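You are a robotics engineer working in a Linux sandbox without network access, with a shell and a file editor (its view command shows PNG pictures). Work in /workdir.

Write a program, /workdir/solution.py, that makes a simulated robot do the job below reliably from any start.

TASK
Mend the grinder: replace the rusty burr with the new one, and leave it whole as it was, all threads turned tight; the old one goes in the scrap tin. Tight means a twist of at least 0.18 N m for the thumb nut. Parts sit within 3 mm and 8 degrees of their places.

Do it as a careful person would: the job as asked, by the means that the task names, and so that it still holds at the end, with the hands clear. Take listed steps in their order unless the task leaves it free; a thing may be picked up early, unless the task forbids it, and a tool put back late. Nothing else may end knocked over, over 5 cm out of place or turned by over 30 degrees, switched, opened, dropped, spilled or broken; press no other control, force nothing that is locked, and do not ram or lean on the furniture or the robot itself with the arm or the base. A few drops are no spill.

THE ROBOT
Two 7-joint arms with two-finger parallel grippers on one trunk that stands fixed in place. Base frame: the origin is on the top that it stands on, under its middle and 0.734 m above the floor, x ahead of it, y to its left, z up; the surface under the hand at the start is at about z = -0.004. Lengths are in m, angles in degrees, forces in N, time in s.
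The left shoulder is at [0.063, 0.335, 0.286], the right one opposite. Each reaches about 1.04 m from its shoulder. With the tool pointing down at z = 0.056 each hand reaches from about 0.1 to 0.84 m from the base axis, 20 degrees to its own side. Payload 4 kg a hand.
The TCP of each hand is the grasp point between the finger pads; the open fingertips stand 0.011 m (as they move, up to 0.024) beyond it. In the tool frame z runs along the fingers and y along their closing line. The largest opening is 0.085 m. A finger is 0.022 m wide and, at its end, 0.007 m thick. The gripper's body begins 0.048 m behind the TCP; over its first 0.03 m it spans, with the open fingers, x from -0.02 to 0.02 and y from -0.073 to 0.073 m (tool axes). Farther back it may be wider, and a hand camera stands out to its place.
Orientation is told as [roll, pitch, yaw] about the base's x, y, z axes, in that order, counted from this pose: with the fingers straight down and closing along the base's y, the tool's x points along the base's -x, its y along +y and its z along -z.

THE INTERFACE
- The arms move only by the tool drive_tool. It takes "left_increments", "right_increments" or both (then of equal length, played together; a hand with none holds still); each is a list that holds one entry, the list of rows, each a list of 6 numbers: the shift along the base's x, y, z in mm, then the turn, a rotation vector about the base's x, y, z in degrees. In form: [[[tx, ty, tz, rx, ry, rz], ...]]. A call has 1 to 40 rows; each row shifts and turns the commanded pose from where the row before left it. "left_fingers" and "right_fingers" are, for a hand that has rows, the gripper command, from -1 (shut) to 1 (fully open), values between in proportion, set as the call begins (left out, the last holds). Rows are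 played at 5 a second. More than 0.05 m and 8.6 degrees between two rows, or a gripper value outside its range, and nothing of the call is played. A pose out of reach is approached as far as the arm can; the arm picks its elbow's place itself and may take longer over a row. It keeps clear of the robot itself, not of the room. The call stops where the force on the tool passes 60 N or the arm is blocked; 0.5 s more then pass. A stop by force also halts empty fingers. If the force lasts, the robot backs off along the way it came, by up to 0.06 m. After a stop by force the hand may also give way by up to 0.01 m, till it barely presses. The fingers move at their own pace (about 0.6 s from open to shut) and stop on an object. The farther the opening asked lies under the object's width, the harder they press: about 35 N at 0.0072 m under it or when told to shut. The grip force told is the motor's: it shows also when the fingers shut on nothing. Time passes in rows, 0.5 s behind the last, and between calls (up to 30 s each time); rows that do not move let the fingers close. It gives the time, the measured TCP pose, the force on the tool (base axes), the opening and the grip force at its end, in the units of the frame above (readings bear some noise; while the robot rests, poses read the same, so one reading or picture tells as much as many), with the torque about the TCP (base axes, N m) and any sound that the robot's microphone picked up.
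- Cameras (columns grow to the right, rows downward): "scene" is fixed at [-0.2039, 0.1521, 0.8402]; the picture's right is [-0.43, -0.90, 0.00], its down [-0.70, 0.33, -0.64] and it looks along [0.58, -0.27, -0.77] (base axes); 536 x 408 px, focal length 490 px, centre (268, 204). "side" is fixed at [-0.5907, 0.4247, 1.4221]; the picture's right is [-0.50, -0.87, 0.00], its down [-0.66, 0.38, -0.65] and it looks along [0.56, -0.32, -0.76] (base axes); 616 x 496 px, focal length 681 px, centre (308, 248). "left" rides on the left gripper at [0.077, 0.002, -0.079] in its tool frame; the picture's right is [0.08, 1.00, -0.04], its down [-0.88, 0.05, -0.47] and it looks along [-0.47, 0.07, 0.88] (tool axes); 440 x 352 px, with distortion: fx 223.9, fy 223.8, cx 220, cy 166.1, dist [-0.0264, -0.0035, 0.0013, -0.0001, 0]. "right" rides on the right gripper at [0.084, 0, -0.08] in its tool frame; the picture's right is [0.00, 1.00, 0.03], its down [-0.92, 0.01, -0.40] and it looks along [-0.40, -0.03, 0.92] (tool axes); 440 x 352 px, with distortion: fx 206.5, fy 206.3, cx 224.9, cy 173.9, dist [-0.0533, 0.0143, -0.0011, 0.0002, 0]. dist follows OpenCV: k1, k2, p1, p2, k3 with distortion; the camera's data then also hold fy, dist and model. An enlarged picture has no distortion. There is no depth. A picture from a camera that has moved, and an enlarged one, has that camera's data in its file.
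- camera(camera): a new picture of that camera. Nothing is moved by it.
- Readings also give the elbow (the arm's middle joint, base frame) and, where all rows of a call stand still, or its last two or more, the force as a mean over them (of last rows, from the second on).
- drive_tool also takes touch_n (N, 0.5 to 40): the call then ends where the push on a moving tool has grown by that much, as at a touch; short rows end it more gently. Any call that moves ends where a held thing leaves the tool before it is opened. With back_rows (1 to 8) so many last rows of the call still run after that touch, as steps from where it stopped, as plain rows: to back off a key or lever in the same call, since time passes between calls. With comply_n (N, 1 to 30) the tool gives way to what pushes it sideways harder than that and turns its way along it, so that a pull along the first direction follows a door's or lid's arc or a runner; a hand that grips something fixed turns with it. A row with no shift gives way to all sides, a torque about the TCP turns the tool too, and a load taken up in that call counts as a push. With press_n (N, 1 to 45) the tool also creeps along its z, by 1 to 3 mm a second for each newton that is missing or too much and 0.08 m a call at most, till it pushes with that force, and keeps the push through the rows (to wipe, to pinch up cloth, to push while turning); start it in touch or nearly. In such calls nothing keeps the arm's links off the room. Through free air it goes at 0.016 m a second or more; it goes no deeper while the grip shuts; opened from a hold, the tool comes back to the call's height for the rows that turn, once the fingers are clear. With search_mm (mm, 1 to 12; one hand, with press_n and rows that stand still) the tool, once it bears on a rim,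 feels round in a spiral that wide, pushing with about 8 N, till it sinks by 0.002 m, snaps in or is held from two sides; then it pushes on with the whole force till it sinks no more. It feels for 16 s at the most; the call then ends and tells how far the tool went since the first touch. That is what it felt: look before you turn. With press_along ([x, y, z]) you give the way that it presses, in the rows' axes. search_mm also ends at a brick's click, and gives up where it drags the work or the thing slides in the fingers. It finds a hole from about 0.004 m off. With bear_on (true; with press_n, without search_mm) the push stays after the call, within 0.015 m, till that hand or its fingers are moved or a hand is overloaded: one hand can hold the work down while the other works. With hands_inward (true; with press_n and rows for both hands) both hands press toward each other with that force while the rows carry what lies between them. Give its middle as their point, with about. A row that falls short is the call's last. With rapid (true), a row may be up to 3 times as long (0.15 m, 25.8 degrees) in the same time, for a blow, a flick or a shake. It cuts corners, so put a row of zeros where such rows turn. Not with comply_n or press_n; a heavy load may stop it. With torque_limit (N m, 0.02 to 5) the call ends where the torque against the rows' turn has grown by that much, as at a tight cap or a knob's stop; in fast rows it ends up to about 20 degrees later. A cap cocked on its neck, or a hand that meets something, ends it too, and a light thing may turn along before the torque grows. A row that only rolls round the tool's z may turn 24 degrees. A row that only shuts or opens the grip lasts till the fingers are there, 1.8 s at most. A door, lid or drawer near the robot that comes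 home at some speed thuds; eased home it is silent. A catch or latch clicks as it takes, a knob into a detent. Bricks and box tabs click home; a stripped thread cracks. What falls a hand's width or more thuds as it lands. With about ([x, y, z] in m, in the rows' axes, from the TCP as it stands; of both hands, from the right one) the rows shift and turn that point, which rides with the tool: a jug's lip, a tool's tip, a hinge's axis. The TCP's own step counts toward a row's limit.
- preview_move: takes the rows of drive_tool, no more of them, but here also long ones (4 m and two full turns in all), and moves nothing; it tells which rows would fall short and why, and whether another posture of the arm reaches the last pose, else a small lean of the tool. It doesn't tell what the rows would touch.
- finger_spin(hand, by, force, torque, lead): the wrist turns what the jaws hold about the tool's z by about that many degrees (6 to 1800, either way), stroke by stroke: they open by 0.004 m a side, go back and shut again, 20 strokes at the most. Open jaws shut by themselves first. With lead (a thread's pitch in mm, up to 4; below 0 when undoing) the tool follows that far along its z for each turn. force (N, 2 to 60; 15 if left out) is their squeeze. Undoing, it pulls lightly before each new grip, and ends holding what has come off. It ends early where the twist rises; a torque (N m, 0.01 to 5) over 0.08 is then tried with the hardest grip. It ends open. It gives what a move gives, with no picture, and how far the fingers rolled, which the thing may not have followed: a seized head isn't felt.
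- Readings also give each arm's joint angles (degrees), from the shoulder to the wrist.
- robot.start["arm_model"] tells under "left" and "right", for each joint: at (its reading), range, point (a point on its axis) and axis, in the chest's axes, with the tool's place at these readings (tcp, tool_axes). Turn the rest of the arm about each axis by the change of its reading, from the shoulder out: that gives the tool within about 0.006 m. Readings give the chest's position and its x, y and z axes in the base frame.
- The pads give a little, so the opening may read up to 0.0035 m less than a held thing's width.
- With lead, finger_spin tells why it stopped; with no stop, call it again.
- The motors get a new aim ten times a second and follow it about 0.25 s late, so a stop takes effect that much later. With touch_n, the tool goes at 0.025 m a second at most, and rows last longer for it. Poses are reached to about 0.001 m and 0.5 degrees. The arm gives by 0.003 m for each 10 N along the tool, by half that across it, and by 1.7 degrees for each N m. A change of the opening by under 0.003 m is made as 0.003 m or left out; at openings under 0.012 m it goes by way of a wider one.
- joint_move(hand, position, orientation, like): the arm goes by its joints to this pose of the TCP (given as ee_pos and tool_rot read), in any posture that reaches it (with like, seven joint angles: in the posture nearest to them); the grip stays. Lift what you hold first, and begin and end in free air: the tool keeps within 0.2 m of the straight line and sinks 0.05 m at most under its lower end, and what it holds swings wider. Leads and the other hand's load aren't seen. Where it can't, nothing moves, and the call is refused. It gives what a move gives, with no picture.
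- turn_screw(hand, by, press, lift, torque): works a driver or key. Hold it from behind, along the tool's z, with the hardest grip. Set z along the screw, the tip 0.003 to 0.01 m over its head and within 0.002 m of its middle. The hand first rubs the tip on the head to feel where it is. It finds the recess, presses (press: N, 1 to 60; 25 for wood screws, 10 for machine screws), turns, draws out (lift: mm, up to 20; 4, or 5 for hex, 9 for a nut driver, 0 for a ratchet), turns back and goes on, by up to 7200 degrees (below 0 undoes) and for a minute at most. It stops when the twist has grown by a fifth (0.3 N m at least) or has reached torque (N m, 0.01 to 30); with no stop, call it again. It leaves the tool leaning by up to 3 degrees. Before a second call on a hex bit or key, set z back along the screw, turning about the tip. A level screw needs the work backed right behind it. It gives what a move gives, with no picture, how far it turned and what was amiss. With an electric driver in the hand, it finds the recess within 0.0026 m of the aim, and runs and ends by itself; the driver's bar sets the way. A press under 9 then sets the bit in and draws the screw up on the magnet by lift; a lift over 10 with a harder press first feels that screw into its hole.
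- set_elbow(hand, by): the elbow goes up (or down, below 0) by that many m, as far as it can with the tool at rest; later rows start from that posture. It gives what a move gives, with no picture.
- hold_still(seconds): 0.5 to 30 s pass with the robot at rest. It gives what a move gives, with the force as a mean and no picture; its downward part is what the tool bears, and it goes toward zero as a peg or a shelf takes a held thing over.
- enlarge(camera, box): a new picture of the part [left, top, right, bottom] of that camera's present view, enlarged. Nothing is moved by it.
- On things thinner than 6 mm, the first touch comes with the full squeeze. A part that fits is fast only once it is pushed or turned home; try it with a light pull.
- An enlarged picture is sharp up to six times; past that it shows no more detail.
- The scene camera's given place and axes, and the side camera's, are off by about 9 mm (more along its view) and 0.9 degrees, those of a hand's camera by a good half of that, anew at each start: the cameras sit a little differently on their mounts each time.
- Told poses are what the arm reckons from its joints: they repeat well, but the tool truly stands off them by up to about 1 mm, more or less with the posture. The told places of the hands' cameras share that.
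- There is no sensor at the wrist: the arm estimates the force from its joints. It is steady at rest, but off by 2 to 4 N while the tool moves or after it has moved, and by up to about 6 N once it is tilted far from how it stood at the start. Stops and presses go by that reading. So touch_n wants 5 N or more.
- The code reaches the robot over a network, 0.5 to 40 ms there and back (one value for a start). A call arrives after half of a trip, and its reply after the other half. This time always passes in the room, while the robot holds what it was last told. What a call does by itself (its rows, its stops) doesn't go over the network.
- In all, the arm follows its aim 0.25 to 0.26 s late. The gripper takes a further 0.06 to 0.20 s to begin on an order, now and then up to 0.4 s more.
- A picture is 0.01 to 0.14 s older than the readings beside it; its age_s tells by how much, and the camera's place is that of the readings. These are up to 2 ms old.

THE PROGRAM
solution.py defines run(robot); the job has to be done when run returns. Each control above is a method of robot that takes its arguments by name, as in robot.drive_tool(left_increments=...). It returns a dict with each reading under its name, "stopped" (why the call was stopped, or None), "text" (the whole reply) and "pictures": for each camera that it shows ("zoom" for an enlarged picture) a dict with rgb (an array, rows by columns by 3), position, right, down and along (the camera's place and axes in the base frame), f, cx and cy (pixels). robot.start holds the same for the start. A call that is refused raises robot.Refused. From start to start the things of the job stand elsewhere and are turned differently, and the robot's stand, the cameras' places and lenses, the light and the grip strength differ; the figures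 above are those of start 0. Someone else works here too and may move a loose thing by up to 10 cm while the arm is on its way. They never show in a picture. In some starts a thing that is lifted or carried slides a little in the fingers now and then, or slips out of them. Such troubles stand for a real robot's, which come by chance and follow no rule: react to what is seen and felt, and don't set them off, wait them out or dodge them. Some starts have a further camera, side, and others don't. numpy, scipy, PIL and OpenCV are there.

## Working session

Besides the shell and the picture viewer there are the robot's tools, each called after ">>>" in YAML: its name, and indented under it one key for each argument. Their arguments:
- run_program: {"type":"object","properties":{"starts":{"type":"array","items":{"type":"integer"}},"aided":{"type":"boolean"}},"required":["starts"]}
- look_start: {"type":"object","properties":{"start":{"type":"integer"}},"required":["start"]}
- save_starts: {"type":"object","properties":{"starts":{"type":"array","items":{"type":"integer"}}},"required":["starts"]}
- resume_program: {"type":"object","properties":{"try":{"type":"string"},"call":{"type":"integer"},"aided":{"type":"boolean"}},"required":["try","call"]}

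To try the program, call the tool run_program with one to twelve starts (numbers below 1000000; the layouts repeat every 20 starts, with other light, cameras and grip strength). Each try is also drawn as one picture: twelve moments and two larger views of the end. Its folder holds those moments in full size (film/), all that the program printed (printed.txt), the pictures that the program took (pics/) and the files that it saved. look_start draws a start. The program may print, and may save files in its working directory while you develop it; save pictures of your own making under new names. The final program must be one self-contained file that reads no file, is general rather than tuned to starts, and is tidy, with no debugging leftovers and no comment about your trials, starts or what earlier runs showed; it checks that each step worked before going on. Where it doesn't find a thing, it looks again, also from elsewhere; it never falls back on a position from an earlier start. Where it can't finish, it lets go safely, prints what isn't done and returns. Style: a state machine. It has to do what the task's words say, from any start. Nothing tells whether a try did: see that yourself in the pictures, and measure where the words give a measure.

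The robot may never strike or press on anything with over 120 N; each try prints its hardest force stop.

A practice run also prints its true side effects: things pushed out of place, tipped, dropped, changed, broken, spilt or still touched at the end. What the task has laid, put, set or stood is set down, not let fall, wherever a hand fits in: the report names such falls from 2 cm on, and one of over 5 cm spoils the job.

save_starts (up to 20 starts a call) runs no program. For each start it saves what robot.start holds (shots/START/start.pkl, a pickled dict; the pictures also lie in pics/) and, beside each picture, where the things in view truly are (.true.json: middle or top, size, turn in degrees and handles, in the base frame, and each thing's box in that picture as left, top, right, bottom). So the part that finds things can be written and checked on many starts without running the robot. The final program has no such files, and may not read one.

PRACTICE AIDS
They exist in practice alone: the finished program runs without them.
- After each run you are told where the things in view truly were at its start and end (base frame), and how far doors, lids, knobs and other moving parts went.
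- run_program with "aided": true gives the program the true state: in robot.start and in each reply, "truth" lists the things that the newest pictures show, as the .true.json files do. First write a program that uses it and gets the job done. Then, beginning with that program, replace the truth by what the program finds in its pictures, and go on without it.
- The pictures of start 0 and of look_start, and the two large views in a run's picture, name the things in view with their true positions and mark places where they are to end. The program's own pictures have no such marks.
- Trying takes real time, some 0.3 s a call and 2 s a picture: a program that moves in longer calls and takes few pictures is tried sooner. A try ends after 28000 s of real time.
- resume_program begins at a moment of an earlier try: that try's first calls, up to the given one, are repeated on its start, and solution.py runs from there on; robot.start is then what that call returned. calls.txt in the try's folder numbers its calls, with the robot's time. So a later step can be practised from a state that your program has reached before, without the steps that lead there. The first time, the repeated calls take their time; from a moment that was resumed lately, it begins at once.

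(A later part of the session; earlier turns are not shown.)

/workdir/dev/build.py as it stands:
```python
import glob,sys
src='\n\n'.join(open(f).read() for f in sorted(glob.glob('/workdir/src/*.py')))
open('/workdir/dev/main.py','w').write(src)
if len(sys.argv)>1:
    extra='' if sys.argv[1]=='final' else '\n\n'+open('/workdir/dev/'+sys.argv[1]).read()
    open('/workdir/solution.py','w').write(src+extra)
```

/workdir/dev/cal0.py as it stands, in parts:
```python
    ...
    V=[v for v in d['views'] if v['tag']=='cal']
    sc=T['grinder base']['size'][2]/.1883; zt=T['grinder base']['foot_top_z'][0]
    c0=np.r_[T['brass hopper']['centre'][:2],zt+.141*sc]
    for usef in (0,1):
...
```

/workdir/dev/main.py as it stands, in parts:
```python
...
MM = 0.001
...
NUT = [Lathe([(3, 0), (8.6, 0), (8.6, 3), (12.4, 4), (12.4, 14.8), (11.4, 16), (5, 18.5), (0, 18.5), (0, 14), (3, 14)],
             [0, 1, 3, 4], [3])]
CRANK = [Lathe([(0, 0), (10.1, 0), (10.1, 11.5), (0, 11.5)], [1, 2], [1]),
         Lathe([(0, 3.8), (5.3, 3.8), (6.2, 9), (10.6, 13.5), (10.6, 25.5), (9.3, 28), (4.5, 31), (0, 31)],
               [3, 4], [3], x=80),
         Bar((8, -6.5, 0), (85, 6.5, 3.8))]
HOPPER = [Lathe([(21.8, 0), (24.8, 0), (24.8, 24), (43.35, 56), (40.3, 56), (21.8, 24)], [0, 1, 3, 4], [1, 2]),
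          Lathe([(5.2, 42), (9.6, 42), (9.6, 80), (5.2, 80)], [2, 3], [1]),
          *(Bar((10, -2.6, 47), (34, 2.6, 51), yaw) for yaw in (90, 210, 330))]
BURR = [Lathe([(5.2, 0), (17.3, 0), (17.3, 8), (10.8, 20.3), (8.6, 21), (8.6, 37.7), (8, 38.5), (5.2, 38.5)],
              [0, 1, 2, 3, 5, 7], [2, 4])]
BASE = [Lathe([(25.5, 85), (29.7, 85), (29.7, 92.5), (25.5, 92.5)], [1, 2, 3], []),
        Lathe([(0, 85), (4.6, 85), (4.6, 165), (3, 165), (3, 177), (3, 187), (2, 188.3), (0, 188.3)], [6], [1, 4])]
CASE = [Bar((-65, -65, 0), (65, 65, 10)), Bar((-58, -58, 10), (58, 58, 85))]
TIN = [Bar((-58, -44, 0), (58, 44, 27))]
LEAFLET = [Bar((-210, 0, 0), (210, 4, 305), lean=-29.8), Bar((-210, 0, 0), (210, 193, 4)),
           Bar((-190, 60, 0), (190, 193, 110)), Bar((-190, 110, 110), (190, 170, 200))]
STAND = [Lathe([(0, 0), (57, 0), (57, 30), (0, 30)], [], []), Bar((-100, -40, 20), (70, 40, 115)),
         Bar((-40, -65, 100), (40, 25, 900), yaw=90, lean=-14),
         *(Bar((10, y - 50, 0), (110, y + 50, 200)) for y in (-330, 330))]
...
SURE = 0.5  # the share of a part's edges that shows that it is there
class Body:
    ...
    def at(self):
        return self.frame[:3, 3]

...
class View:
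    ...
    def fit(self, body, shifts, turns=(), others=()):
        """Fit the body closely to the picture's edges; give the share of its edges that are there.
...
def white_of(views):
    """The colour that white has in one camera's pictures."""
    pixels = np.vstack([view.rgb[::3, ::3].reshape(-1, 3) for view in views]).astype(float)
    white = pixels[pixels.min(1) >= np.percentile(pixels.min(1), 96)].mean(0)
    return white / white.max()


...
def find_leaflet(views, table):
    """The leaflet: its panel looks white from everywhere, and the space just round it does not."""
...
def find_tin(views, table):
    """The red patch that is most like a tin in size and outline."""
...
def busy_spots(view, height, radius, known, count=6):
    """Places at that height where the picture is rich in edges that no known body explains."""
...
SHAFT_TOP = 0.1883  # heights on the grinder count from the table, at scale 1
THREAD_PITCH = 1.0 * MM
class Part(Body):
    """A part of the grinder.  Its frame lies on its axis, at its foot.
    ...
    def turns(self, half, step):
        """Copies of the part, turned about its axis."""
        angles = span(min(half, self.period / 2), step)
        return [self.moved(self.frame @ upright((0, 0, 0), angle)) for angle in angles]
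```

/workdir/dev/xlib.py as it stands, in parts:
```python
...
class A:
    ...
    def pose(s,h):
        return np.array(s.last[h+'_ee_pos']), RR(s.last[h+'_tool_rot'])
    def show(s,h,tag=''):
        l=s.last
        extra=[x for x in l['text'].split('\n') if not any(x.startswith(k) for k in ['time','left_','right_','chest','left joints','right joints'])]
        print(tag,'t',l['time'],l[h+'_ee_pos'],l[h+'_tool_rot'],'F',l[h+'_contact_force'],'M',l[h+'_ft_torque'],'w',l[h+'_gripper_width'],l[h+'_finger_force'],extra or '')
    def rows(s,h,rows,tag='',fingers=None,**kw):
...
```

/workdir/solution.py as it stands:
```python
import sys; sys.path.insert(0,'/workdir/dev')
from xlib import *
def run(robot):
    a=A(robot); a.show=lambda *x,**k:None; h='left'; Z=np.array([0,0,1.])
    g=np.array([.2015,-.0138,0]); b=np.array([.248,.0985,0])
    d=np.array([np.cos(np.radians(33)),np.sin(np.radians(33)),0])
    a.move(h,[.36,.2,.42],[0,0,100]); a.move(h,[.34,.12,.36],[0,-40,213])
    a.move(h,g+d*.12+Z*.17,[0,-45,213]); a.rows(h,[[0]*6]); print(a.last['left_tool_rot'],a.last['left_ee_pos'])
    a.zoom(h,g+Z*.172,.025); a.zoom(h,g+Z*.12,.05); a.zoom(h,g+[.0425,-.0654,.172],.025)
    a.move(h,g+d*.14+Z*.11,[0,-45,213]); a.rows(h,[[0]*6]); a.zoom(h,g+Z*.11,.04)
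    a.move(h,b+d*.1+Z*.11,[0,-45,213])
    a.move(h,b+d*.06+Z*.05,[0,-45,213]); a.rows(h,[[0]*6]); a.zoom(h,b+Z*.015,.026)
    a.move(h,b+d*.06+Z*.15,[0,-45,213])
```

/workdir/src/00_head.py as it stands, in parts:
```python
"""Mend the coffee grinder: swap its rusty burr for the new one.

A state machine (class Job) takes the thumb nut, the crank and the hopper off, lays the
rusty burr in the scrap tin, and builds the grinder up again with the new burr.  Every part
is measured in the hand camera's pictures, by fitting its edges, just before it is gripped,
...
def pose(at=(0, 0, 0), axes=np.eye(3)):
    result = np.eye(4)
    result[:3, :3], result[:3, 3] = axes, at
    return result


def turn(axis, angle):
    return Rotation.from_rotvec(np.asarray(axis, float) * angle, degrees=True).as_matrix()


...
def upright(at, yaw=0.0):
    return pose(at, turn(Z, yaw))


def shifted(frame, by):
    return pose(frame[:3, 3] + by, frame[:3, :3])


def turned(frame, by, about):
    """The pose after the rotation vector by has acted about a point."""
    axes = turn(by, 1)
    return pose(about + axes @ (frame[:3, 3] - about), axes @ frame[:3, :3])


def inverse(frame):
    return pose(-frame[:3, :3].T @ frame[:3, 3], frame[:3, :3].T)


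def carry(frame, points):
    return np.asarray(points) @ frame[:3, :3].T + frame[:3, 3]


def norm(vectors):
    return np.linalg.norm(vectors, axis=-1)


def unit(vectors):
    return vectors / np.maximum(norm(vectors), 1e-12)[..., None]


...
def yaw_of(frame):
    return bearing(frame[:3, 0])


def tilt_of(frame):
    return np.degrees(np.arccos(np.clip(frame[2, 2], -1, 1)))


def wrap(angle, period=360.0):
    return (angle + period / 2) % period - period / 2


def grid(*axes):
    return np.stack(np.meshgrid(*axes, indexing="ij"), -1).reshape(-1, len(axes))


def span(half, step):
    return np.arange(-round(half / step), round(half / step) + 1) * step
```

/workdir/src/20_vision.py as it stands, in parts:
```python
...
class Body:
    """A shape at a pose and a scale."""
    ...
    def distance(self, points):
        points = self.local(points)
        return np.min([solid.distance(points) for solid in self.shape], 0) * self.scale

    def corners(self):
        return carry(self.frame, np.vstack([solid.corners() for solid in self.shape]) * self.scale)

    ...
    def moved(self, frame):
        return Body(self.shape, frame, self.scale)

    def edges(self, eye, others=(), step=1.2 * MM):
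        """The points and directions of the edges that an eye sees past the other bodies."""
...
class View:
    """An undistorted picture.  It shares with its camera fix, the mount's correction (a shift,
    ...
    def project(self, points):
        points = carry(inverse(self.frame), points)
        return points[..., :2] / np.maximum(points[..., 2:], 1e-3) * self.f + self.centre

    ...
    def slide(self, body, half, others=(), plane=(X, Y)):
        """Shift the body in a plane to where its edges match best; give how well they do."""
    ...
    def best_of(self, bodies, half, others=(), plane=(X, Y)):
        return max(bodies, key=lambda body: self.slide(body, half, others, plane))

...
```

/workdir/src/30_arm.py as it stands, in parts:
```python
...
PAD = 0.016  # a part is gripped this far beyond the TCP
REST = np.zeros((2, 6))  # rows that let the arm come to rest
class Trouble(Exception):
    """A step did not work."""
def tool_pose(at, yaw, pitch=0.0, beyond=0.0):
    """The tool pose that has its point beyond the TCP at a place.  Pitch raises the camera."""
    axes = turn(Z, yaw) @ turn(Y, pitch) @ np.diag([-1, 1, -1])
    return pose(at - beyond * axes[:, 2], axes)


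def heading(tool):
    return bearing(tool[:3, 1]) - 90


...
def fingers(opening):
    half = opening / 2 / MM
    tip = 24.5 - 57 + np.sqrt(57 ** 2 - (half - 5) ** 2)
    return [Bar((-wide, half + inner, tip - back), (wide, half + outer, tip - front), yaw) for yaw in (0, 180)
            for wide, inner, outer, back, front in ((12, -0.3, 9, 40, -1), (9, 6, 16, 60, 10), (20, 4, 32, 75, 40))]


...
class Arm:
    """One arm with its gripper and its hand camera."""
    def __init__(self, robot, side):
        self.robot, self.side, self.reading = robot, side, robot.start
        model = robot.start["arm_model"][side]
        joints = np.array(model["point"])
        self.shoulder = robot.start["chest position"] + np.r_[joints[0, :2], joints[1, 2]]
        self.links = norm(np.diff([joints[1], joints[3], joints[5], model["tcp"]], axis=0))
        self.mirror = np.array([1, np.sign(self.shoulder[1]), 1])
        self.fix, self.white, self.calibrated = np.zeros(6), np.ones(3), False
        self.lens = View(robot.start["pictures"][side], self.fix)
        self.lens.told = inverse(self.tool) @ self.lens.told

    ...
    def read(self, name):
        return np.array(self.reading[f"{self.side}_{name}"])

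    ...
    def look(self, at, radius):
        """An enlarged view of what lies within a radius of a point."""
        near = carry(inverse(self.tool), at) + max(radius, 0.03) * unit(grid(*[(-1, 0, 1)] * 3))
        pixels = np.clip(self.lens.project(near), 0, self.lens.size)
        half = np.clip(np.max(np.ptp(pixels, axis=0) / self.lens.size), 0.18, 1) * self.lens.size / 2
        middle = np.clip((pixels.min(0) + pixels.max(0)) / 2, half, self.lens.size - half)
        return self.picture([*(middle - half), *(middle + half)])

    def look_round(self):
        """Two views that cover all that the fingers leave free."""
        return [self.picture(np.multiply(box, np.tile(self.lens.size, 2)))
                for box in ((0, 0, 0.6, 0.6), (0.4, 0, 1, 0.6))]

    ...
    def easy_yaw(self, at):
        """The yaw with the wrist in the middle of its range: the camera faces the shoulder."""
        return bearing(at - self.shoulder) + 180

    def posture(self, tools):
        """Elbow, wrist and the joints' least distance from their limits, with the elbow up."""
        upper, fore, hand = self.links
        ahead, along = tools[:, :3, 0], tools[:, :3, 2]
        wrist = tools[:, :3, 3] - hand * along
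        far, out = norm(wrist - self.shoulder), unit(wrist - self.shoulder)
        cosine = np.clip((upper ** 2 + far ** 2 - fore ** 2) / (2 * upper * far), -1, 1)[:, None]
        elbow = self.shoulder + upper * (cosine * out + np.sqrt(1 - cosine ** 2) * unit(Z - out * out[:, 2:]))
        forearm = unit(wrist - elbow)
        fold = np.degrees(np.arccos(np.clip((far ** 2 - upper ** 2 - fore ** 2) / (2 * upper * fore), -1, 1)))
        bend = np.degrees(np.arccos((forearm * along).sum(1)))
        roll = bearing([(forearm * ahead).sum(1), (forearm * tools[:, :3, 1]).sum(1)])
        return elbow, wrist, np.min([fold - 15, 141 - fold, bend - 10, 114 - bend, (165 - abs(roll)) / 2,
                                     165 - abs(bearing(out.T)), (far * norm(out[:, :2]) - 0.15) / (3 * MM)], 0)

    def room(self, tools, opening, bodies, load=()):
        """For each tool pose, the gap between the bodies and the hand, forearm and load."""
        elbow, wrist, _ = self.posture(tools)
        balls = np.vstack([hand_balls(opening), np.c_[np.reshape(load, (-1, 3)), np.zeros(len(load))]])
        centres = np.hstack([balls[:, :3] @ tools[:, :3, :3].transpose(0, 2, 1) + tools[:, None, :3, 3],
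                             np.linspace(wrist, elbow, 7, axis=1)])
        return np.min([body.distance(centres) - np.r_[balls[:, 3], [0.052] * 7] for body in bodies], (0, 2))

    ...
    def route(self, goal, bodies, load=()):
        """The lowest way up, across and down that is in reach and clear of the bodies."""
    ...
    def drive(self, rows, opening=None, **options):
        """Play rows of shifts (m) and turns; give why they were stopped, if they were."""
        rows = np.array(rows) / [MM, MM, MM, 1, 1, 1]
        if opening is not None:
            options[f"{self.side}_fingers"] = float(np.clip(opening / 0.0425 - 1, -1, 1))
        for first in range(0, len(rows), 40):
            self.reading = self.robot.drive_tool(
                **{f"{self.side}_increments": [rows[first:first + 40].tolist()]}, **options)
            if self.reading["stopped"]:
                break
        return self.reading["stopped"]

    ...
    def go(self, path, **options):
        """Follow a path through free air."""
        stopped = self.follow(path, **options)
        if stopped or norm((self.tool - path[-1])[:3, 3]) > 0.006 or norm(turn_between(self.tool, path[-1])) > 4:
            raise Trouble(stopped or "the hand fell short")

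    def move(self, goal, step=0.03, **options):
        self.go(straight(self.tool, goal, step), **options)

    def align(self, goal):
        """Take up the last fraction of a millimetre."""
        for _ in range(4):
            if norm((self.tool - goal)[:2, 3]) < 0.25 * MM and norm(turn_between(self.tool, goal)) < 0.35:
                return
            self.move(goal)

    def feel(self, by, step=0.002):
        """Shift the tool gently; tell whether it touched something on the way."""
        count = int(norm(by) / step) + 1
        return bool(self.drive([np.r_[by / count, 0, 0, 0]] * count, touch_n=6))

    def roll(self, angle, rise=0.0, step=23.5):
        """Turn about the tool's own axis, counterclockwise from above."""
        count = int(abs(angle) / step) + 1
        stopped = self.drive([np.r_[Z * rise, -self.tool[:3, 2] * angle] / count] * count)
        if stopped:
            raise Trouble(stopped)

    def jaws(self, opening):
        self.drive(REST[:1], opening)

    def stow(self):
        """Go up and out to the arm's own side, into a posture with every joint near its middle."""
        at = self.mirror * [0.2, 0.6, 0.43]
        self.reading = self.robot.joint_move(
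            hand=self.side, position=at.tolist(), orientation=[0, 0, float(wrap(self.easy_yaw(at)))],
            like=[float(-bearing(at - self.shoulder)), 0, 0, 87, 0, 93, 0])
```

```bash
cd /workdir; sed -i 's/(165 - abs(roll)) \/ 2/(175 - abs(roll)) \/ 2/' src/30_arm.py
cat > src/50_job.py <<'E'
# ---------------------------------------------------------------- the job

# Places to look over the table from, for the left hand: x, y, z, yaw and pitch.
LOOKOUTS = (((0.47, 0.22, 0.43, 180, 28), (0.42, 0.20, 0.42, 180, 0), (0.18, 0.06, 0.43, 145, 0)),
            ((0.36, 0.42, 0.42, 195, 15), (0.62, 0.06, 0.40, 165, 35), (0.30, 0.00, 0.42, 110, 10)))
HOVER = 0.055


class Job:
    """The state machine.  Each state is a method that returns the next one."""

    def __init__(self, robot):
        self.robot = robot
        self.arm, self.idle = Arm(robot, "left"), Arm(robot, "right")
        self.nut = Part("thumb nut", NUT, 176.5, 11.3, 24.6)
        self.crank = Part("crank", CRANK, 165, 10.5, 20, period=360, yaws=(0, 180, -10, 10, 170, 190))
        self.hopper = Part("hopper", HOPPER, 85, 68, 19.2, period=120)
        self.old = Part("rusty burr", BURR, 85, 35.5, 17.2, pitch=30)
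        self.new = Part("new burr", BURR, 85, 35.5, 17.2, pitch=30)
        self.new.place = "table"
        self.parts = [self.nut, self.crank, self.hopper, self.old, self.new]
        self.steps = [(self.nut, "table"), (self.crank, "table"), (self.hopper, "table"), (self.old, "tin"),
                      (self.new, "grinder"), (self.hopper, "grinder"), (self.crank, "grinder"), (self.nut, "grinder")]
        self.base, self.case = Body(BASE, pose()), Body(CASE, pose())
        self.known, self.tin, self.leaflet = [Body(STAND, pose())], None, None
        self.table, self.views, self.rounds = -0.005, [], 0
        self.in_hand, self.setbacks = None, 0

    def run(self):
        state = self.start
        while state:
            try:
                state = state()
            except (Trouble, self.robot.Refused) as trouble:
                print("Setback:", trouble)
                self.setbacks += 1
                state = self.recover if self.setbacks <= 8 else self.give_up

    @property
    def part(self):
        return self.steps[0][0]

    @property
    def goal(self):
        return self.steps[0][1]

    # what is where

    def grinder(self):
        return [self.base, self.case, *(part for part in self.parts if part.place == "grinder")]

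    def seat(self, part):
        return upright(self.base.at + Z * part.seat * part.scale, part.seat_yaw)

    def clearing(self, part):
        """How far a part rises from its seat till it is off the shaft."""
        return (SHAFT_TOP - part.seat) * part.scale

    def obstacles(self, *without):
        without = [*without, *(part for part in self.parts if part.place == "hand")]
        return [body for body in self.known if body not in without] + self.idle.bodies()

    def hiding(self, body):
        return [other for other in self.grinder() if other is not body and other in self.known]

    def load(self):
        """Points of the held part, in the tool frame."""
        return () if self.in_hand is None else self.part.moved(self.in_hand).corners()[::3]

    def holding(self):
        return self.in_hand is not None and self.arm.opening > 0.003

    def stand_grinder(self, hopper):
        """Place the whole grinder by its hopper."""
        for body in (self.base, self.case, *self.parts):
            body.scale = hopper.scale
        self.base.frame = self.case.frame = upright(hopper.at - Z * self.hopper.seat * hopper.scale, self.crank.seat_yaw)
        for part in self.grinder()[2:]:
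            part.frame = self.seat(part)

    # getting about

    def travel(self, goal):
        arm = self.arm
        if arm.posture(arm.tool[None])[0][0, 2] - arm.read("elbow")[2] > 0.03:
            arm.reading = self.robot.set_elbow(hand=arm.side, by=0.2)
        arm.go(arm.route(goal, self.obstacles(), self.load()))

    def use(self, arm):
        """Put the working arm away if it is the other one's turn."""
        if arm is not self.arm:
            self.travel(self.arm.home)
            self.arm, self.idle = self.idle, self.arm

    def best_view(self, arm, body, yaws=span(150, 15), pitch=0.0, height=0.09):
        """The best of these tool poses to see a body from, and its merit."""
        top = np.r_[body.middle[:2], body.corners()[:, 2].max() + height]
        tools = [tool_pose(top, arm.easy_yaw(top) + yaw, pitch) for yaw in yaws]
        merits = arm.merit(tools, 0, 0.085, self.obstacles())
        return tools[merits.argmax()], merits.max()

    def best_grasp(self, arm, part):
        """The tool pose in the part's frame that best serves for taking it and for putting it at its goal."""
        grasps = np.array([part.grasp(yaw) for yaw in part.yaws])
        take = self.access(arm, part, part.place, part.frame @ grasps)
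        put = np.ones(len(grasps))
        if self.goal != "table":
            put = self.access(arm, part, self.goal, (self.tin.frame if self.goal == "tin" else self.seat(part)) @ grasps)
        merits = np.minimum(take, np.maximum(put if part.period else put.max(), 0.01)) + 0.01 * take
        return grasps[merits.argmax()], merits.max()

    def access(self, arm, part, place, tools):
        if place == "grinder":
            return arm.merit(tools, max(self.clearing(part) + 0.015, HOVER), part.opening, self.obstacles(part, *self.grinder()))
        return arm.merit(tools, HOVER, part.opening, self.obstacles(part, self.tin if place == "tin" else None))

    def best_put(self, at, place):
        """The best tool pose that stands the held part at a point, and its merit."""
        tools = [upright(at, yaw) @ inverse(self.in_hand) for yaw in range(0, 360, 15)]
        merits = self.access(self.arm, self.part, place, tools)
        if place == "table":
            gaps = self.arm.room(np.array(tools), self.part.opening, self.obstacles(), self.load())
            merits = np.minimum(merits, (gaps - 0.01) / 0.04)
        return tools[merits.argmax()], merits.max()

    def free_spot(self, shared):
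        """A tool pose that stands the held part on clear table, if need be in reach of both arms."""
        bodies = self.obstacles()
        feet = np.vstack([body.corners()[body.corners()[:, 2] < 0.02] for body in bodies if body in self.known])
        table = cv2.convexHull(feet[:, :2].astype(np.float32))
        spots = self.base.at + grid(span(0.45, 0.02), span(0.45, 0.02), [0])
        inside = np.array([cv2.pointPolygonTest(table, spot[:2].tolist(), True) for spot in spots])
        gap = np.min([body.distance(spots + Z * up) for body in bodies for up in (0.01, 0.16)], 0)
        stretch = np.max([abs(norm((spots - arm.shoulder)[:, :2]) - 0.48) for arm in (self.arm, self.idle)[:1 + shared]], 0)
        cost = (norm(spots - self.base.at) + 4 * np.maximum(stretch, 0.1) - 6 * np.minimum(gap, 0.11)
                - 2 * np.minimum(inside, 0.08) + 9 * (inside < 0.03))
        found = []
        for spot in spots[np.argsort(cost)[:120:3]]:
            found.append(self.best_put(np.r_[spot[:2], self.table], "table"))
            if found[-1][1] > 0.7:
                break
        tool, merit = max(found, key=lambda entry: entry[1])
        if merit <= 0:
            raise Trouble(f"there is no room to put the {self.part.name} down")
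        return tool

    def stroke(self):
        """The least and the greatest yaw between which the hand can turn the nut freely."""
        yaws = self.arm.easy_yaw(self.base.at) + span(130, 10)
        tools = [upright(self.seat(self.nut)[:3, 3]) @ self.nut.grasp(yaw) for yaw in yaws]
        free = self.access(self.arm, self.nut, "grinder", tools) > 0.25
        runs = [[yaw for yaw, _ in run] for clear, run in itertools.groupby(zip(yaws, free), lambda entry: entry[1]) if clear]
        longest = max(runs, key=len, default=[])
        if len(longest) < 5:
            raise Trouble("there is no room to turn the nut")
        return longest[0], longest[-1]

    # seeing

    def sweep(self, lookouts):
        """Pictures of the table from both hands."""
        views = []
        for arm in (self.arm, self.idle):
            self.use(arm)
            own = []
            for *at, yaw, pitch in lookouts:
                self.travel(tool_pose(arm.mirror * at, arm.mirror[1] * yaw, pitch))
                own += arm.look_round()
            arm.white[:] = white_of(own)
            views += own
        return views

    def candidates(self, views, body, foot, scales=(1,)):
        """Where in the views the body may stand with its foot at that height, the likeliest first."""
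        found, known = [], self.obstacles(body, *(self.grinder() if body in self.grinder() else ()))
        middle = foot + 0.65 * np.ptp(body.moved(pose()).corners()[:, 2])
        for view in views:
            for spot in busy_spots(view, middle, 0.7 * body.radius, known):
                for scale in scales:
                    trial = Body(body.shape, upright([*spot[:2], foot]), body.scale * scale)
                    found.append((view.slide(trial, 0.6 * body.radius), trial))
        distinct = []
        for score, trial in sorted(found, key=lambda entry: -entry[0]):
            if score > 0.2 and all(norm(trial.at - other.at) > 0.03 for other in distinct):
                distinct.append(trial)
        return distinct[:4]

    def sight(self, body, half=0.006, loose=0.5 * MM, lean=0.0, yaws=(0,)):
        """Measure a body that should be near its pose; give the pose found, or None."""
        view, others = self.arm.look(body.middle, body.radius + half), self.hiding(body)
        seen = view.best_of([body.moved(body.frame @ upright((0, 0, 0), yaw)) for yaw in yaws], half, others)
        share = view.fit(seen, np.diag([0.002, 0.002, loose]), np.diag([lean, lean, 3 * (len(yaws) > 1)]), others)
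        return seen.frame if share > SURE else None

    def sight_part(self, part, **leeway):
        frame = self.sight(part, yaws=span(min(12, part.period), 3), **leeway)
        if frame is not None:
            part.frame = frame
        return frame is not None

    def sight_grinder(self):
        marker = self.hopper if self.hopper.place == "grinder" else self.base
        frame = self.sight(marker)
        if frame is None:
            raise Trouble("the grinder is not where it was")
        by = frame[:3, 3] - marker.at
        for body in self.grinder():
            body.frame = shifted(body.frame, by * [1, 1, 0])

    def sight_in_hand(self):
        """Measure how the part sits in the fingers."""
        part, tool = self.part, self.arm.tool
        ahead, across, along = tool[:3, :3].T
        held = part.moved(tool @ self.in_hand)
        view, others = self.arm.look(carry(tool, Z * PAD), min(held.radius, 0.055) + 0.012), self.hiding(part)
        for leans, yaws, half in ((span(18, 3), [0], 0.008), ([0], span(12, 3) if part is self.hopper else [0], MM)):
            held = view.best_of([part.moved(turned(held.frame, across * lean, carry(tool, Z * PAD)) @ upright((0, 0, 0), yaw))
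                                 for lean in leans for yaw in yaws], half, others, (ahead, along))
        spin = held.frame[:3, 2] * 3 * (part.period > 0)
        if view.fit(held, [ahead * 0.002, across * MM, along * 0.002], [ahead * 0.5, across * 3, spin], others) < SURE:
            raise Trouble(f"the {part.name} does not sit well in the fingers")
        self.in_hand = inverse(tool) @ held.frame

    def calibrate(self, body, sized=True):
        """Look at a body from several sides, to correct the working hand's camera."""
        views = []
        for yaws, pitch, height in (((0, -15, 15, -45, 45), 0, 0.17), ((-90, -75, -105, -60, -120), 0, 0.10),
                                    ((0, -15, 15, -45, 45, -90, 90), 28, 0.12), ((90, 75, 105, 60, 120), 0, 0.10),
                                    ((90, 75, 105, 60, 120), 0, 0.15)):
            for yaw in yaws:
                tool, merit = self.best_view(self.arm, body, [yaw], pitch, height)
                if merit > 0.15:
                    self.travel(tool)
                    views.append(self.arm.look(body.middle, body.radius + 0.02))
                    break
        mark = Z * (0.056 if body.shape is HOPPER else body.moved(pose()).corners()[:, 2].max() / body.scale)
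        self.arm.calibrated = len(views) > 2 and calibrate(views, body, mark, sized) < MM
        if not self.arm.calibrated:
            self.arm.fix[:] = 0
        return self.arm.calibrated

    # states

    def start(self):
        for arm in (self.arm, self.idle):
            arm.move(shifted(arm.tool, Z * (arm.home - arm.tool)[2, 3]), opening=0.085)
            arm.stow()
        return self.survey

    def survey(self):
        """Find the leaflet, the tin, the grinder and the new burr."""
        self.views += self.sweep(LOOKOUTS[self.rounds % 2])
        self.rounds += 1
        self.leaflet, self.tin = find_leaflet(self.views, self.table), find_tin(self.views, self.table)
        self.known = self.known[:1] + [body for body in (self.leaflet, self.tin) if body]
        if not self.tin:
            raise Trouble("the scrap tin is not to be seen")
        return self.measure

    def measure(self):
        """Measure the grinder closely, and with it the table's height and the hand's camera."""
        for hopper in self.candidates(self.views, self.hopper, self.table + self.hopper.seat, (0.95, 1, 1.05)):
            self.stand_grinder(hopper)
            self.use(max((self.arm, self.idle), key=lambda arm: min(self.best_grasp(arm, self.hopper)[1], 0.9)))
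            if self.calibrate(hopper, sized=False):
                break
        else:
            raise Trouble("the grinder is not to be seen")
        self.stand_grinder(hopper)
        self.table = self.base.at[2]
        self.known += [self.base, self.case, self.old, self.hopper, self.nut]
        view = self.arm.look(self.crank.at, 0.095)
        for part in (self.crank, self.hopper):
            part.frame = view.best_of(part.turns(180, 2), MM, self.hiding(part)).frame
            if not self.sight_part(part, lean=3 * (part is self.crank)):
                raise Trouble(f"the {part.name} is not to be seen")
            part.seat_yaw = yaw_of(part.frame)
        self.stand_grinder(hopper)
        self.known += [self.crank]
        burrs = self.candidates(self.views, self.new, self.table)
        if not burrs:
            raise Trouble("the new burr is not to be seen")
        self.new.frame = burrs[0].frame
        self.known += [self.new]
        return self.approach

    def approach(self):
        """Bring the better placed hand over the next part, and see just where that is."""
        part = self.part
        self.use(max((self.arm, self.idle), key=lambda arm: min(self.best_grasp(arm, part)[1], 0.3)))
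        if not self.arm.calibrated:
            target = self.hopper if self.best_view(self.arm, self.hopper)[1] > 0.5 else part
            if not self.calibrate(target.moved(target.frame)):
                raise Trouble(f"the {self.arm.side} hand's camera could not be checked")
        grasp, merit = self.best_grasp(self.arm, part)
        if merit <= 0:
            raise Trouble(f"the {part.name} is out of reach")
        rise = max(HOVER, self.clearing(part) - 0.02) if part.place == "grinder" else HOVER
        if part is self.nut and part.place == "grinder":
            grasp = part.grasp(self.stroke()[0] - yaw_of(part.frame))
        self.arm.jaws(part.opening)
        self.travel(shifted(part.frame @ grasp, Z * rise))
        if part.place == "grinder":
            self.sight_grinder()
        if not self.sight_part(part) and part.place != "grinder":
            return self.search
        self.grasp = grasp
        return self.grip

    def search(self):
        raise Trouble(f"the {self.part.name} is not where it was")

    def grip(self):
        arm, part = self.arm, self.part
        goal = upright(part.at, yaw_of(part.frame)) @ self.grasp
        arm.move(shifted(goal, Z * (arm.tool - goal)[2, 3]))
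        arm.move(goal, touch_n=9)
        arm.align(goal)
        arm.jaws(0)
        if abs(arm.opening - part.width * part.scale) > 0.003:
            raise Trouble(f"the fingers missed the {part.name}")
        self.in_hand = inverse(arm.tool) @ part.frame
        screwed = part is self.nut and part.place == "grinder"
        if screwed:
            return self.unscrew
        part.place = "hand"
        return self.lift

    def unscrew(self):
        """Turn the nut off stroke by stroke, till it follows a light pull."""
        arm, (low, high), turns = self.arm, self.stroke(), 0.0
        start = arm.tool
        while turns < 14:
            arm.roll(high - low, THREAD_PITCH * (high - low) / 360)
            turns += (high - low) / 360
            if turns > 6.3:
                if not arm.feel(Z * 0.005, MM):
                    self.nut.place = "hand"
                    return self.lift
            arm.jaws(self.nut.opening)
            arm.roll(low - high)
            arm.move(shifted(start, Z * THREAD_PITCH * min(turns, 6)))
            arm.jaws(0)
            if abs(arm.opening - self.nut.width * self.nut.scale) > 0.003:
                raise Trouble("the fingers missed the thumb nut")
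        raise Trouble("the thumb nut does not come off")

    def lift(self):
        """Raise the part straight up, clear of the shaft if it is on it."""
        arm, foot = self.arm, (self.arm.tool @ self.in_hand)[:3, 3]
        if norm((foot - self.base.at)[:2]) < 0.03:
            rise = self.base.at[2] + SHAFT_TOP * self.base.scale + 0.015 - foot[2]
            arm.move(shifted(arm.tool, Z * max(rise, 0)), touch_n=14)
        else:
            arm.move(shifted(arm.tool, Z * max(self.table + 0.04 - foot[2], 0)), 0.015)
        self.sight_in_hand()
        return self.mount if self.goal == "grinder" else self.set_down

    def set_down(self):
        """Stand the part in the tin, or else on the table."""
        arm, part, place = self.arm, self.part, "table"
        if self.goal == "tin":
            goal, merit = self.best_put(np.r_[self.tin.at[:2], self.table + 0.004], "tin")
            place = "tin" if merit > 0 else "table"
        if place == "table":
            goal = self.free_spot(shared=self.goal != "table")
        self.travel(shifted(goal, Z * 0.045))
        self.sight_in_hand()
        arm.move(shifted(goal, Z * 0.012), touch_n=9)
        if not arm.feel(-Z * 0.024) or not self.holding():
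            raise Trouble(f"the {part.name} did not come down on the {place}")
        self.let_go(place)
        return self.check

    def let_go(self, place):
        part = self.part
        frame = self.arm.tool @ self.in_hand
        part.place, part.frame, self.in_hand = place, upright(frame[:3, 3], yaw_of(frame)), None
        if place == "table":
            part.frame[2, 3] = self.table
        self.arm.jaws(part.opening)
        rise = max(HOVER, self.clearing(part) - 0.02) if place == "grinder" else HOVER
        self.arm.move(shifted(self.arm.tool, Z * rise), 0.015)

    def mount(self):
        """Lower the part over the shaft, down to its seat."""
        arm, part = self.arm, self.part
        if part is self.nut:
            part.seat_yaw = self.stroke()[1] - heading(inverse(self.in_hand))
        elif not part.period:
            part.seat_yaw = yaw_of(self.best_put(self.seat(part)[:3, 3], "grinder")[0] @ self.in_hand)

        def over(height):
            return shifted(self.seat(part), Z * height) @ inverse(self.in_hand)

        def gap():
            return (arm.tool @ self.in_hand - self.seat(part))[2, 3]

        if self.access(arm, part, "grinder", [over(0)])[0] <= 0:
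            return self.set_down
        clear = self.clearing(part)
        self.travel(shifted(over(clear + 0.025), -0.04 * unit(over(0)[:3, 0] * [1, 1, 0])))
        self.sight_grinder()
        arm.move(over(clear + 0.025))
        arm.move(over(clear + 0.012))
        self.sight_in_hand()
        arm.move(over(clear + 0.002), 0.005)
        arm.align(over(clear + 0.002))
        home = 0.0085 if part is self.nut else 0.0025
        for _ in range(4):
            arm.feel(-Z * (gap() + 0.005), 0.003)
            if not self.holding():
                raise Trouble(f"the {part.name} left the fingers")
            if gap() < home:
                break
            arm.drive(REST, press_n=8, search_mm=3)
        else:
            raise Trouble(f"the {part.name} does not go down the shaft")
        if part is self.nut:
            return self.screw_on
        self.let_go("grinder")
        return self.check

    def screw_on(self):
        """Turn the nut down stroke by stroke, till it is seen to go no lower."""
        arm, nut, (low, high) = self.arm, self.nut, self.stroke()
        feed, heights = THREAD_PITCH * (high - low) / 360, []
        nut.frame = upright((arm.tool @ self.in_hand)[:3, 3])
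        arm.drive([np.r_[-Z * MM, 0, 0, 0]])
        while len(heights) * feed < 0.014:
            arm.roll(low - high, -feed)
            arm.jaws(nut.opening)
            nut.place, self.in_hand = "grinder", None
            arm.roll(high - low)
            if not self.sight_part(nut, half=0.002, loose=0.002):
                raise Trouble("the thumb nut is not on the shaft")
            heights.append(nut.at[2] - self.seat(nut)[2, 3])
            arm.move(nut.frame @ nut.grasp(high))
            if len(heights) > 2 and heights[-3] - heights[-1] < feed:
                break
            arm.jaws(nut.width * nut.scale - 0.004)
        if heights[-1] > 0.002:
            raise Trouble("the thumb nut does not run down its thread")
        return self.tighten

    def tighten(self):
        arm = self.arm
        arm.jaws(0)
        for _ in range(12):
            arm.roll(-5)
        arm.jaws(self.nut.opening)
        arm.move(shifted(arm.tool, Z * HOVER))
        return self.check

    def check(self):
        """See that the part is where the step was to put it."""
        part = self.part
        if not self.sight_part(part, loose=0.002 if part.place == "grinder" else 0.5 * MM):
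            raise Trouble(f"the {part.name} is not where it was put")
        if part.place == self.goal:
            self.steps.pop(0)
            self.setbacks = 0
        return self.approach if self.steps else self.finish

    def recover(self):
        return self.give_up

    def finish(self):
        self.travel(self.arm.home)
        print("The grinder is mended.")

    def give_up(self):
        print("Not done:", ", ".join(f"{part.name} to the {goal}" for part, goal in self.steps))


def run(robot):
    Job(robot).run()
E
python - <<'E'
s=open('/workdir/src/30_arm.py').read()
s=s.replace('''        self.fix, self.white, self.calibrated''','''        aside = self.mirror * [0.2, 0.6, 0.43]
        self.home = tool_pose(aside, self.easy_yaw(aside))
        self.fix, self.white, self.calibrated''').replace("        at = self.mirror * [0.2, 0.6, 0.43]\n","        at = self.home[:3, 3]\n")
open('/workdir/src/30_arm.py','w').write(s)
E
cat > dev/hooks.py <<'E'
# ======== development hooks (not part of the final program)
import time as _time, pickle as _pickle, traceback as _tb, os as _os
np.set_printoptions(precision=1, suppress=True, linewidth=250)
_LOG=open('log.txt','w'); _T={}; _N=[0]; _t=[0.0]; _JOB=[None]
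_os.makedirs('fits',exist_ok=True); _os.makedirs('state',exist_ok=True)
def _log(*a): print('%3d %5.0f'%(_N[0],_t[0]),*a,file=_LOG,flush=True)
class _Robot:
    def __init__(s,r): s.r=r; s.start=r.start; s.Refused=r.Refused; s.upd(r.start)
    def upd(s,o):
        for t in o.get('truth') or []: _T[t['name']]=dict(t,n=_N[0])
    def __getattr__(s,name):
        def call(**kw):
            _N[0]+=1
            o=getattr(s.r,name)(**kw); s.upd(o); _t[0]=o.get('time',_t[0])
            if name not in ('enlarge','camera','preview_move'):
                h=kw.get('hand') or ('left' if 'left_increments' in kw else 'right')
                extra=[x for x in o['text'].split('\n') if not x.startswith(('time','left_','right_','chest','left joints','right joints'))]
                opts={k:(round(v,2) if isinstance(v,float) else v) for k,v in kw.items() if 'increments' not in k and k not in('hand','like','position','orientation')}
                _log('   .',name[:5],h[0],len(kw.get(h+'_increments',[[]])[0]),opts or '',np.array(o[h+'_ee_pos'])*1000,o[h+'_tool_rot'],'F',o[h+'_contact_force'],'Mz',o[h+'_ft_torque'][2],'w %.1f'%(o[h+'_gripper_width']*1000),o[h+'_finger_force'],'q',np.array(o[h+'_joint angles']).astype(int),extra or '')
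                if 'heard' in o['text']: _log('HEARD',extra)
            return o
        return call
_NAMES={id(NUT):['thumb nut'],id(CRANK):['grinder crank'],id(HOPPER):['brass hopper'],id(BURR):['burr','rusty burr'],id(BASE):['grinder base']}
_fit=View.fit
def _fit2(self,body,shifts,turns=(),others=()):
    import inspect
    share=_fit(self,body,shifts,turns,others); who=inspect.stack()[1].function
    if who=='calibrate': return share
    c=body.moved(pose()).corners(); mid=(c.min(0)+c.max(0))/2
    if body.shape is BASE: mid[2]=c.max(0)[2]/2
    mid=carry(body.frame,mid); names=_NAMES.get(id(body.shape),['?']); ts=[_T[n] for n in names if n in _T]; tr=''
    if ts:
        t=min(ts,key=lambda t:norm(mid-t['centre'])); tr='ERR %s yaw %.0f tilt(true) %s%s'%((mid-t['centre'])*1000,wrap(yaw_of(body.frame)-t['yaw']),t['tilt'],'' if t['n']==_N[0] else ' stale')
        if body.shape is NUT: tr+=' nutyaw %s'%t['yaw']
    _log('fit',who,names[0],'%.2f'%share,body.at*1000,'yaw %.1f tilt %.1f'%(yaw_of(body.frame),tilt_of(body.frame)),tr)
    im=np.ascontiguousarray(self.rgb[:,:,::-1]).copy()
    P,_=body.edges(self.eye,[*others,*self.fingers])
    for u in self.project(P): cv2.circle(im,tuple(np.clip(np.round(u*16),-1e6,1e6).astype(int).tolist()),10,(0,255,0),-1,cv2.LINE_AA,4)
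    cv2.putText(im,'%d %s %.2f'%(_N[0],who,share),(4,16),0,.5,(255,255,0),1); cv2.imwrite('fits/%03d.jpg'%_N[0],im)
    _pickle.dump(dict(frame=body.frame,scale=body.scale,name=names[0],fix=self.fix.copy(),tool=_JOB[0].arm.tool,opening=_JOB[0].arm.opening,who=who,truth=dict(_T),in_hand=_JOB[0].in_hand),open('fits/%03d.pkl'%_N[0],'wb'))
    return share
View.fit=_fit2
_cal=calibrate
def calibrate(views,body,point,sized):
    w=_cal(views,body,point,sized); _log('CAL',len(views),'worst %.2f'%(w*1000),'fix',views[0].fix[:3]*1000,np.degrees(views[0].fix[3:]),'at',body.at*1000,'s %.4f'%body.scale); return w
_SHAPES=dict(NUT=NUT,CRANK=CRANK,HOPPER=HOPPER,BURR=BURR,BASE=BASE,CASE=CASE,TIN=TIN,LEAFLET=LEAFLET,STAND=STAND)
class _P(_pickle.Pickler):
    def persistent_id(s,o):
        if isinstance(o,_Robot): return 'robot'
        for k,v in _SHAPES.items():
            if o is v: return k
        if isinstance(o,type) and o.__name__ in ('Job','Arm','Part','Body','View','Bar','Lathe'): return o.__name__
def _wrap_state(name):
    f=getattr(Job,name)
    def g(self,*a):
        _log('STATE',name,self.steps[0][0].name if self.steps else '',self.arm.side,'cpu %.0f'%_time.process_time())
        v,self.views=self.views,[]; _P(open('state/%03d_%s.pkl'%(_N[0],name),'wb')).dump(self); self.views=v
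        try: return f(self,*a)
        except Exception as e: _log('TROUBLE',name,repr(e),[(x.name,x.lineno) for x in _tb.extract_tb(e.__traceback__)][1:]); raise
    setattr(Job,name,g)
for _n in 'start survey measure approach search grip unscrew lift set_down mount screw_on tighten check recover finish give_up right_up inspect follow_grinder'.split():
    if hasattr(Job,_n): _wrap_state(_n)
def run(robot):
    r=_Robot(robot); t0=_time.time(); res='/workdir/dev/resume.txt'
    if 'arm_model' not in robot.start or robot.start.get('time',1)>0.5:
        path=open(res).read().strip()
        class U(_pickle.Unpickler):
            def persistent_load(s,k): return r if k=='robot' else globals()[k]
        job=U(open(path,'rb')).load(); n,name=_os.path.basename(path)[:-4].split('_',1); _N[0]=int(n); job.start=getattr(job,name)
    else: job=Job(r)
    _JOB[0]=job
    if 'start' in job.__dict__:
        first=job.__dict__.pop('start'); Job.start=lambda self:first
    job.run(); _log('END real %.0f'%(_time.time()-t0))
E
python dev/build.py hooks.py
```

```text
(no output)
```

>>> run_program:
  starts: [0]
  aided: true

```text
start 0: the program ran to its end; ended at 215 s after 91 calls; force stops 0; side effects: none; picture: runs/018_start0/film.png
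truly, at the start (base frame, m): grinder base middle [0.201, -0.014, 0.088], turned -57.0 degrees; burr middle [0.248, 0.098, 0.015], turned -84.0 degrees; brass hopper middle [0.201, -0.014, 0.118], turned -57.0 degrees; grinder crank middle [0.223, -0.048, 0.173], turned -57.0 degrees; thumb nut middle [0.201, -0.014, 0.178], turned -57.0 degrees; rusty burr middle [0.201, -0.014, 0.098], turned -57.0 degrees; scrap top [0.273, -0.336, 0.0], turned -83.0 degrees; grinder leaflet middle [0.467, -0.178, 0.129], turned -80.0 degrees; scrap tin middle [0.273, -0.336, 0.008], turned -83.0 degrees
truly, at the end (base frame, m): grinder base middle [0.202, -0.015, 0.088], turned -57.0 degrees; burr middle [0.248, 0.098, 0.015], turned -84.0 degrees; brass hopper middle [0.202, -0.015, 0.118], turned -57.0 degrees; grinder crank middle [0.223, -0.049, 0.171], turned -57.0 degrees; thumb nut middle [0.202, -0.015, 0.184], turned 121.0 degrees; rusty burr middle [0.202, -0.015, 0.098], turned -57.0 degrees; scrap top [0.273, -0.336, 0.0], turned -83.0 degrees; grinder leaflet middle [0.467, -0.178, 0.129], turned -80.0 degrees; scrap tin middle [0.273, -0.336, 0.008], turned -83.0 degrees
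Setback: stopped in row 3 (right hand): the held thing left the tool; the commanded pose is now the measured one
Not done: thumb nut to the table, crank to the table, hopper to the table, rusty burr to the tin, new burr to the grinder, hopper to the grinder, crank to the grinder, thumb nut to the grinder
```

```bash
cd /workdir; grep -v '   \.' runs/018_start0/log.txt; tail -22 runs/018_start0/log.txt | grep '   \.' | cut -c1-230
```

```text
  0     0 STATE start thumb nut left cpu 0
  4    19 STATE survey thumb nut left cpu 0
 24    56 STATE measure thumb nut right cpu 2
 34    85 CAL 5 worst 0.28 fix [ 2.   2.9 -0.7] [ 0.2  0.1 -0.1] at [201.9 -14.2  80.5] s 0.9717
 36    85 fit sight grinder crank 0.79 [201.7 -13.8 158.5] yaw -57.6 tilt 1.4 ERR [-0.6  1.   0.7] yaw -1 tilt(true) 0
 37    85 fit sight brass hopper 0.72 [201.8 -14.1  80.9] yaw -57.6 tilt 0.0 ERR [ 0.8 -0.1  1.7] yaw -1 tilt(true) 0
 37    85 STATE approach thumb nut right cpu 23
 40   104 fit sight brass hopper 0.82 [201.9 -14.   80.7] yaw -57.6 tilt 0.0 ERR [ 0.9 -0.   1.6] yaw -1 tilt(true) 0
 41   104 fit sight thumb nut 0.88 [202.1 -14.3 169.8] yaw 0.0 tilt 0.0 ERR [ 1.1 -0.3  0.8] yaw 57 tilt(true) 0 nutyaw -57.0
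 41   104 STATE grip thumb nut right cpu 23
 48   115 STATE unscrew thumb nut right cpu 23
 90   213 STATE lift thumb nut right cpu 23
 91   215 TROUBLE lift Trouble('stopped in row 3 (right hand): the held thing left the tool; the commanded pose is now the measured one') [('lift', 1116), ('move', 698), ('go', 695)]
 91   215 STATE recover thumb nut right cpu 23
 91   215 STATE give_up thumb nut right cpu 23
 91   215 END real 231
 75   179    . drive r 1 {'right_fingers': -0.08} [201.9 -15.6 201.6] [0.5, 0.3, 16.2] F [2.0, -0.7, -2.6] Mz -0.18 w 38.7 0.0 q [ 10  42 -87 112  44  71  81] 
 76   183    . drive r 12  [202.2 -16.  201.7] [-0.2, -0.7, 115.9] F [0.4, -0.2, -1.2] Mz -0.23 w 38.7 0.0 q [125  38  93 115 -41  71 -79] 
 77   184    . drive r 3  [201.7 -14.2 201. ] [0.0, 0.1, 116.6] F [1.8, -1.5, -0.9] Mz -0.26 w 38.7 0.2 q [124  38  92 115 -40  72 -79] 
 78   185    . drive r 1 {'right_fingers': -1.0} [201.5 -14.3 201. ] [0.1, 0.1, 116.6] F [1.6, -1.8, -1.4] Mz -0.27 w 24.5 35.1 q [124  38  92 115 -40  72 -79] 
 79   189    . drive r 12  [202.4 -14.4 201.5] [-0.3, 0.1, 16.6] F [0.6, -2.5, -5.1] Mz -0.19 w 24.5 35.2 q [ 12  44 -89 111  46  74  79] 
 80   190    . drive r 1 {'right_fingers': -0.08} [202.5 -14.5 202.6] [-0.2, 0.0, 16.6] F [0.4, -0.8, -4.2] Mz -0.27 w 39.3 0.0 q [ 12  44 -89 111  46  74  79] 
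 81   194    . drive r 12  [202.1 -13.9 202.7] [-0.3, 0.2, 116.3] F [2.7, -1.1, -3.5] Mz -0.13 w 39.3 0.1 q [125  40  94 115 -41  73 -79] 
 82   195    . drive r 3  [201.6 -15.  201.3] [0.1, -0.1, 116.4] F [1.7, -1.4, -2.2] Mz -0.09 w 39.3 0.0 q [124  39  94 115 -41  73 -78] 
 83   196    . drive r 1 {'right_fingers': -1.0} [201.8 -15.  201.4] [0.0, -0.1, 116.0] F [2.1, -1.9, -1.7] Mz -0.09 w 24.5 34.7 q [124  39  94 115 -41  73 -78] 
 84   200    . drive r 12  [201.7 -14.9 202.1] [0.5, -0.1, 16.2] F [-0.3, 1.3, -4.7] Mz -0.12 w 24.5 34.8 q [ 11  43 -89 112  46  73  79] 
 85   202    . drive r 1 {'right_fingers': -0.08} [201.6 -15.  203. ] [0.4, -0.2, 16.2] F [1.6, -0.4, -2.2] Mz -0.14 w 39.3 0.2 q [ 11  43 -89 112  46  73  79] 
 86   205    . drive r 12  [201.8 -15.1 203.3] [-0.6, -0.5, 115.7] F [1.9, -0.1, -4.1] Mz -0.16 w 39.3 0.0 q [125  38  94 115 -41  72 -80] 
 87   207    . drive r 3  [202.1 -15.1 202.2] [-0.1, -0.2, 116.3] F [3.3, -0.4, -2.6] Mz -0.1 w 39.3 0.1 q [125  38  93 115 -41  72 -79] 
 88   208    . drive r 1 {'right_fingers': -1.0} [202.  -15.1 202.2] [0.1, 0.0, 116.4] F [3.4, -0.2, -2.4] Mz -0.12 w 24.0 34.8 q [124  38  93 115 -40  72 -79] 
 89   212    . drive r 12  [201.9 -15.  203.5] [0.1, 0.2, 16.6] F [0.4, -0.4, -2.0] Mz -0.18 w 24.0 34.8 q [ 11  42 -88 111  44  73  81] 
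 90   213    . drive r 6 {'touch_n': 6} [202.2 -14.8 208. ] [0.1, 0.2, 16.3] F [2.1, -1.7, -2.0] Mz -0.29 w 24.0 34.9 q [ 11  42 -88 111  44  73  81] 
 91   215    . drive r 3 {'touch_n': 14} [201.9 -14.9 223.3] [0.1, 0.2, 16.3] F [1.8, -1.7, -2.6] Mz -0.19 w 0.0 24.9 q [ 10  41 -90 109  42  75  82] ['stopped in row 3 (right hand): the held thing left the tool; the commanded pos
```

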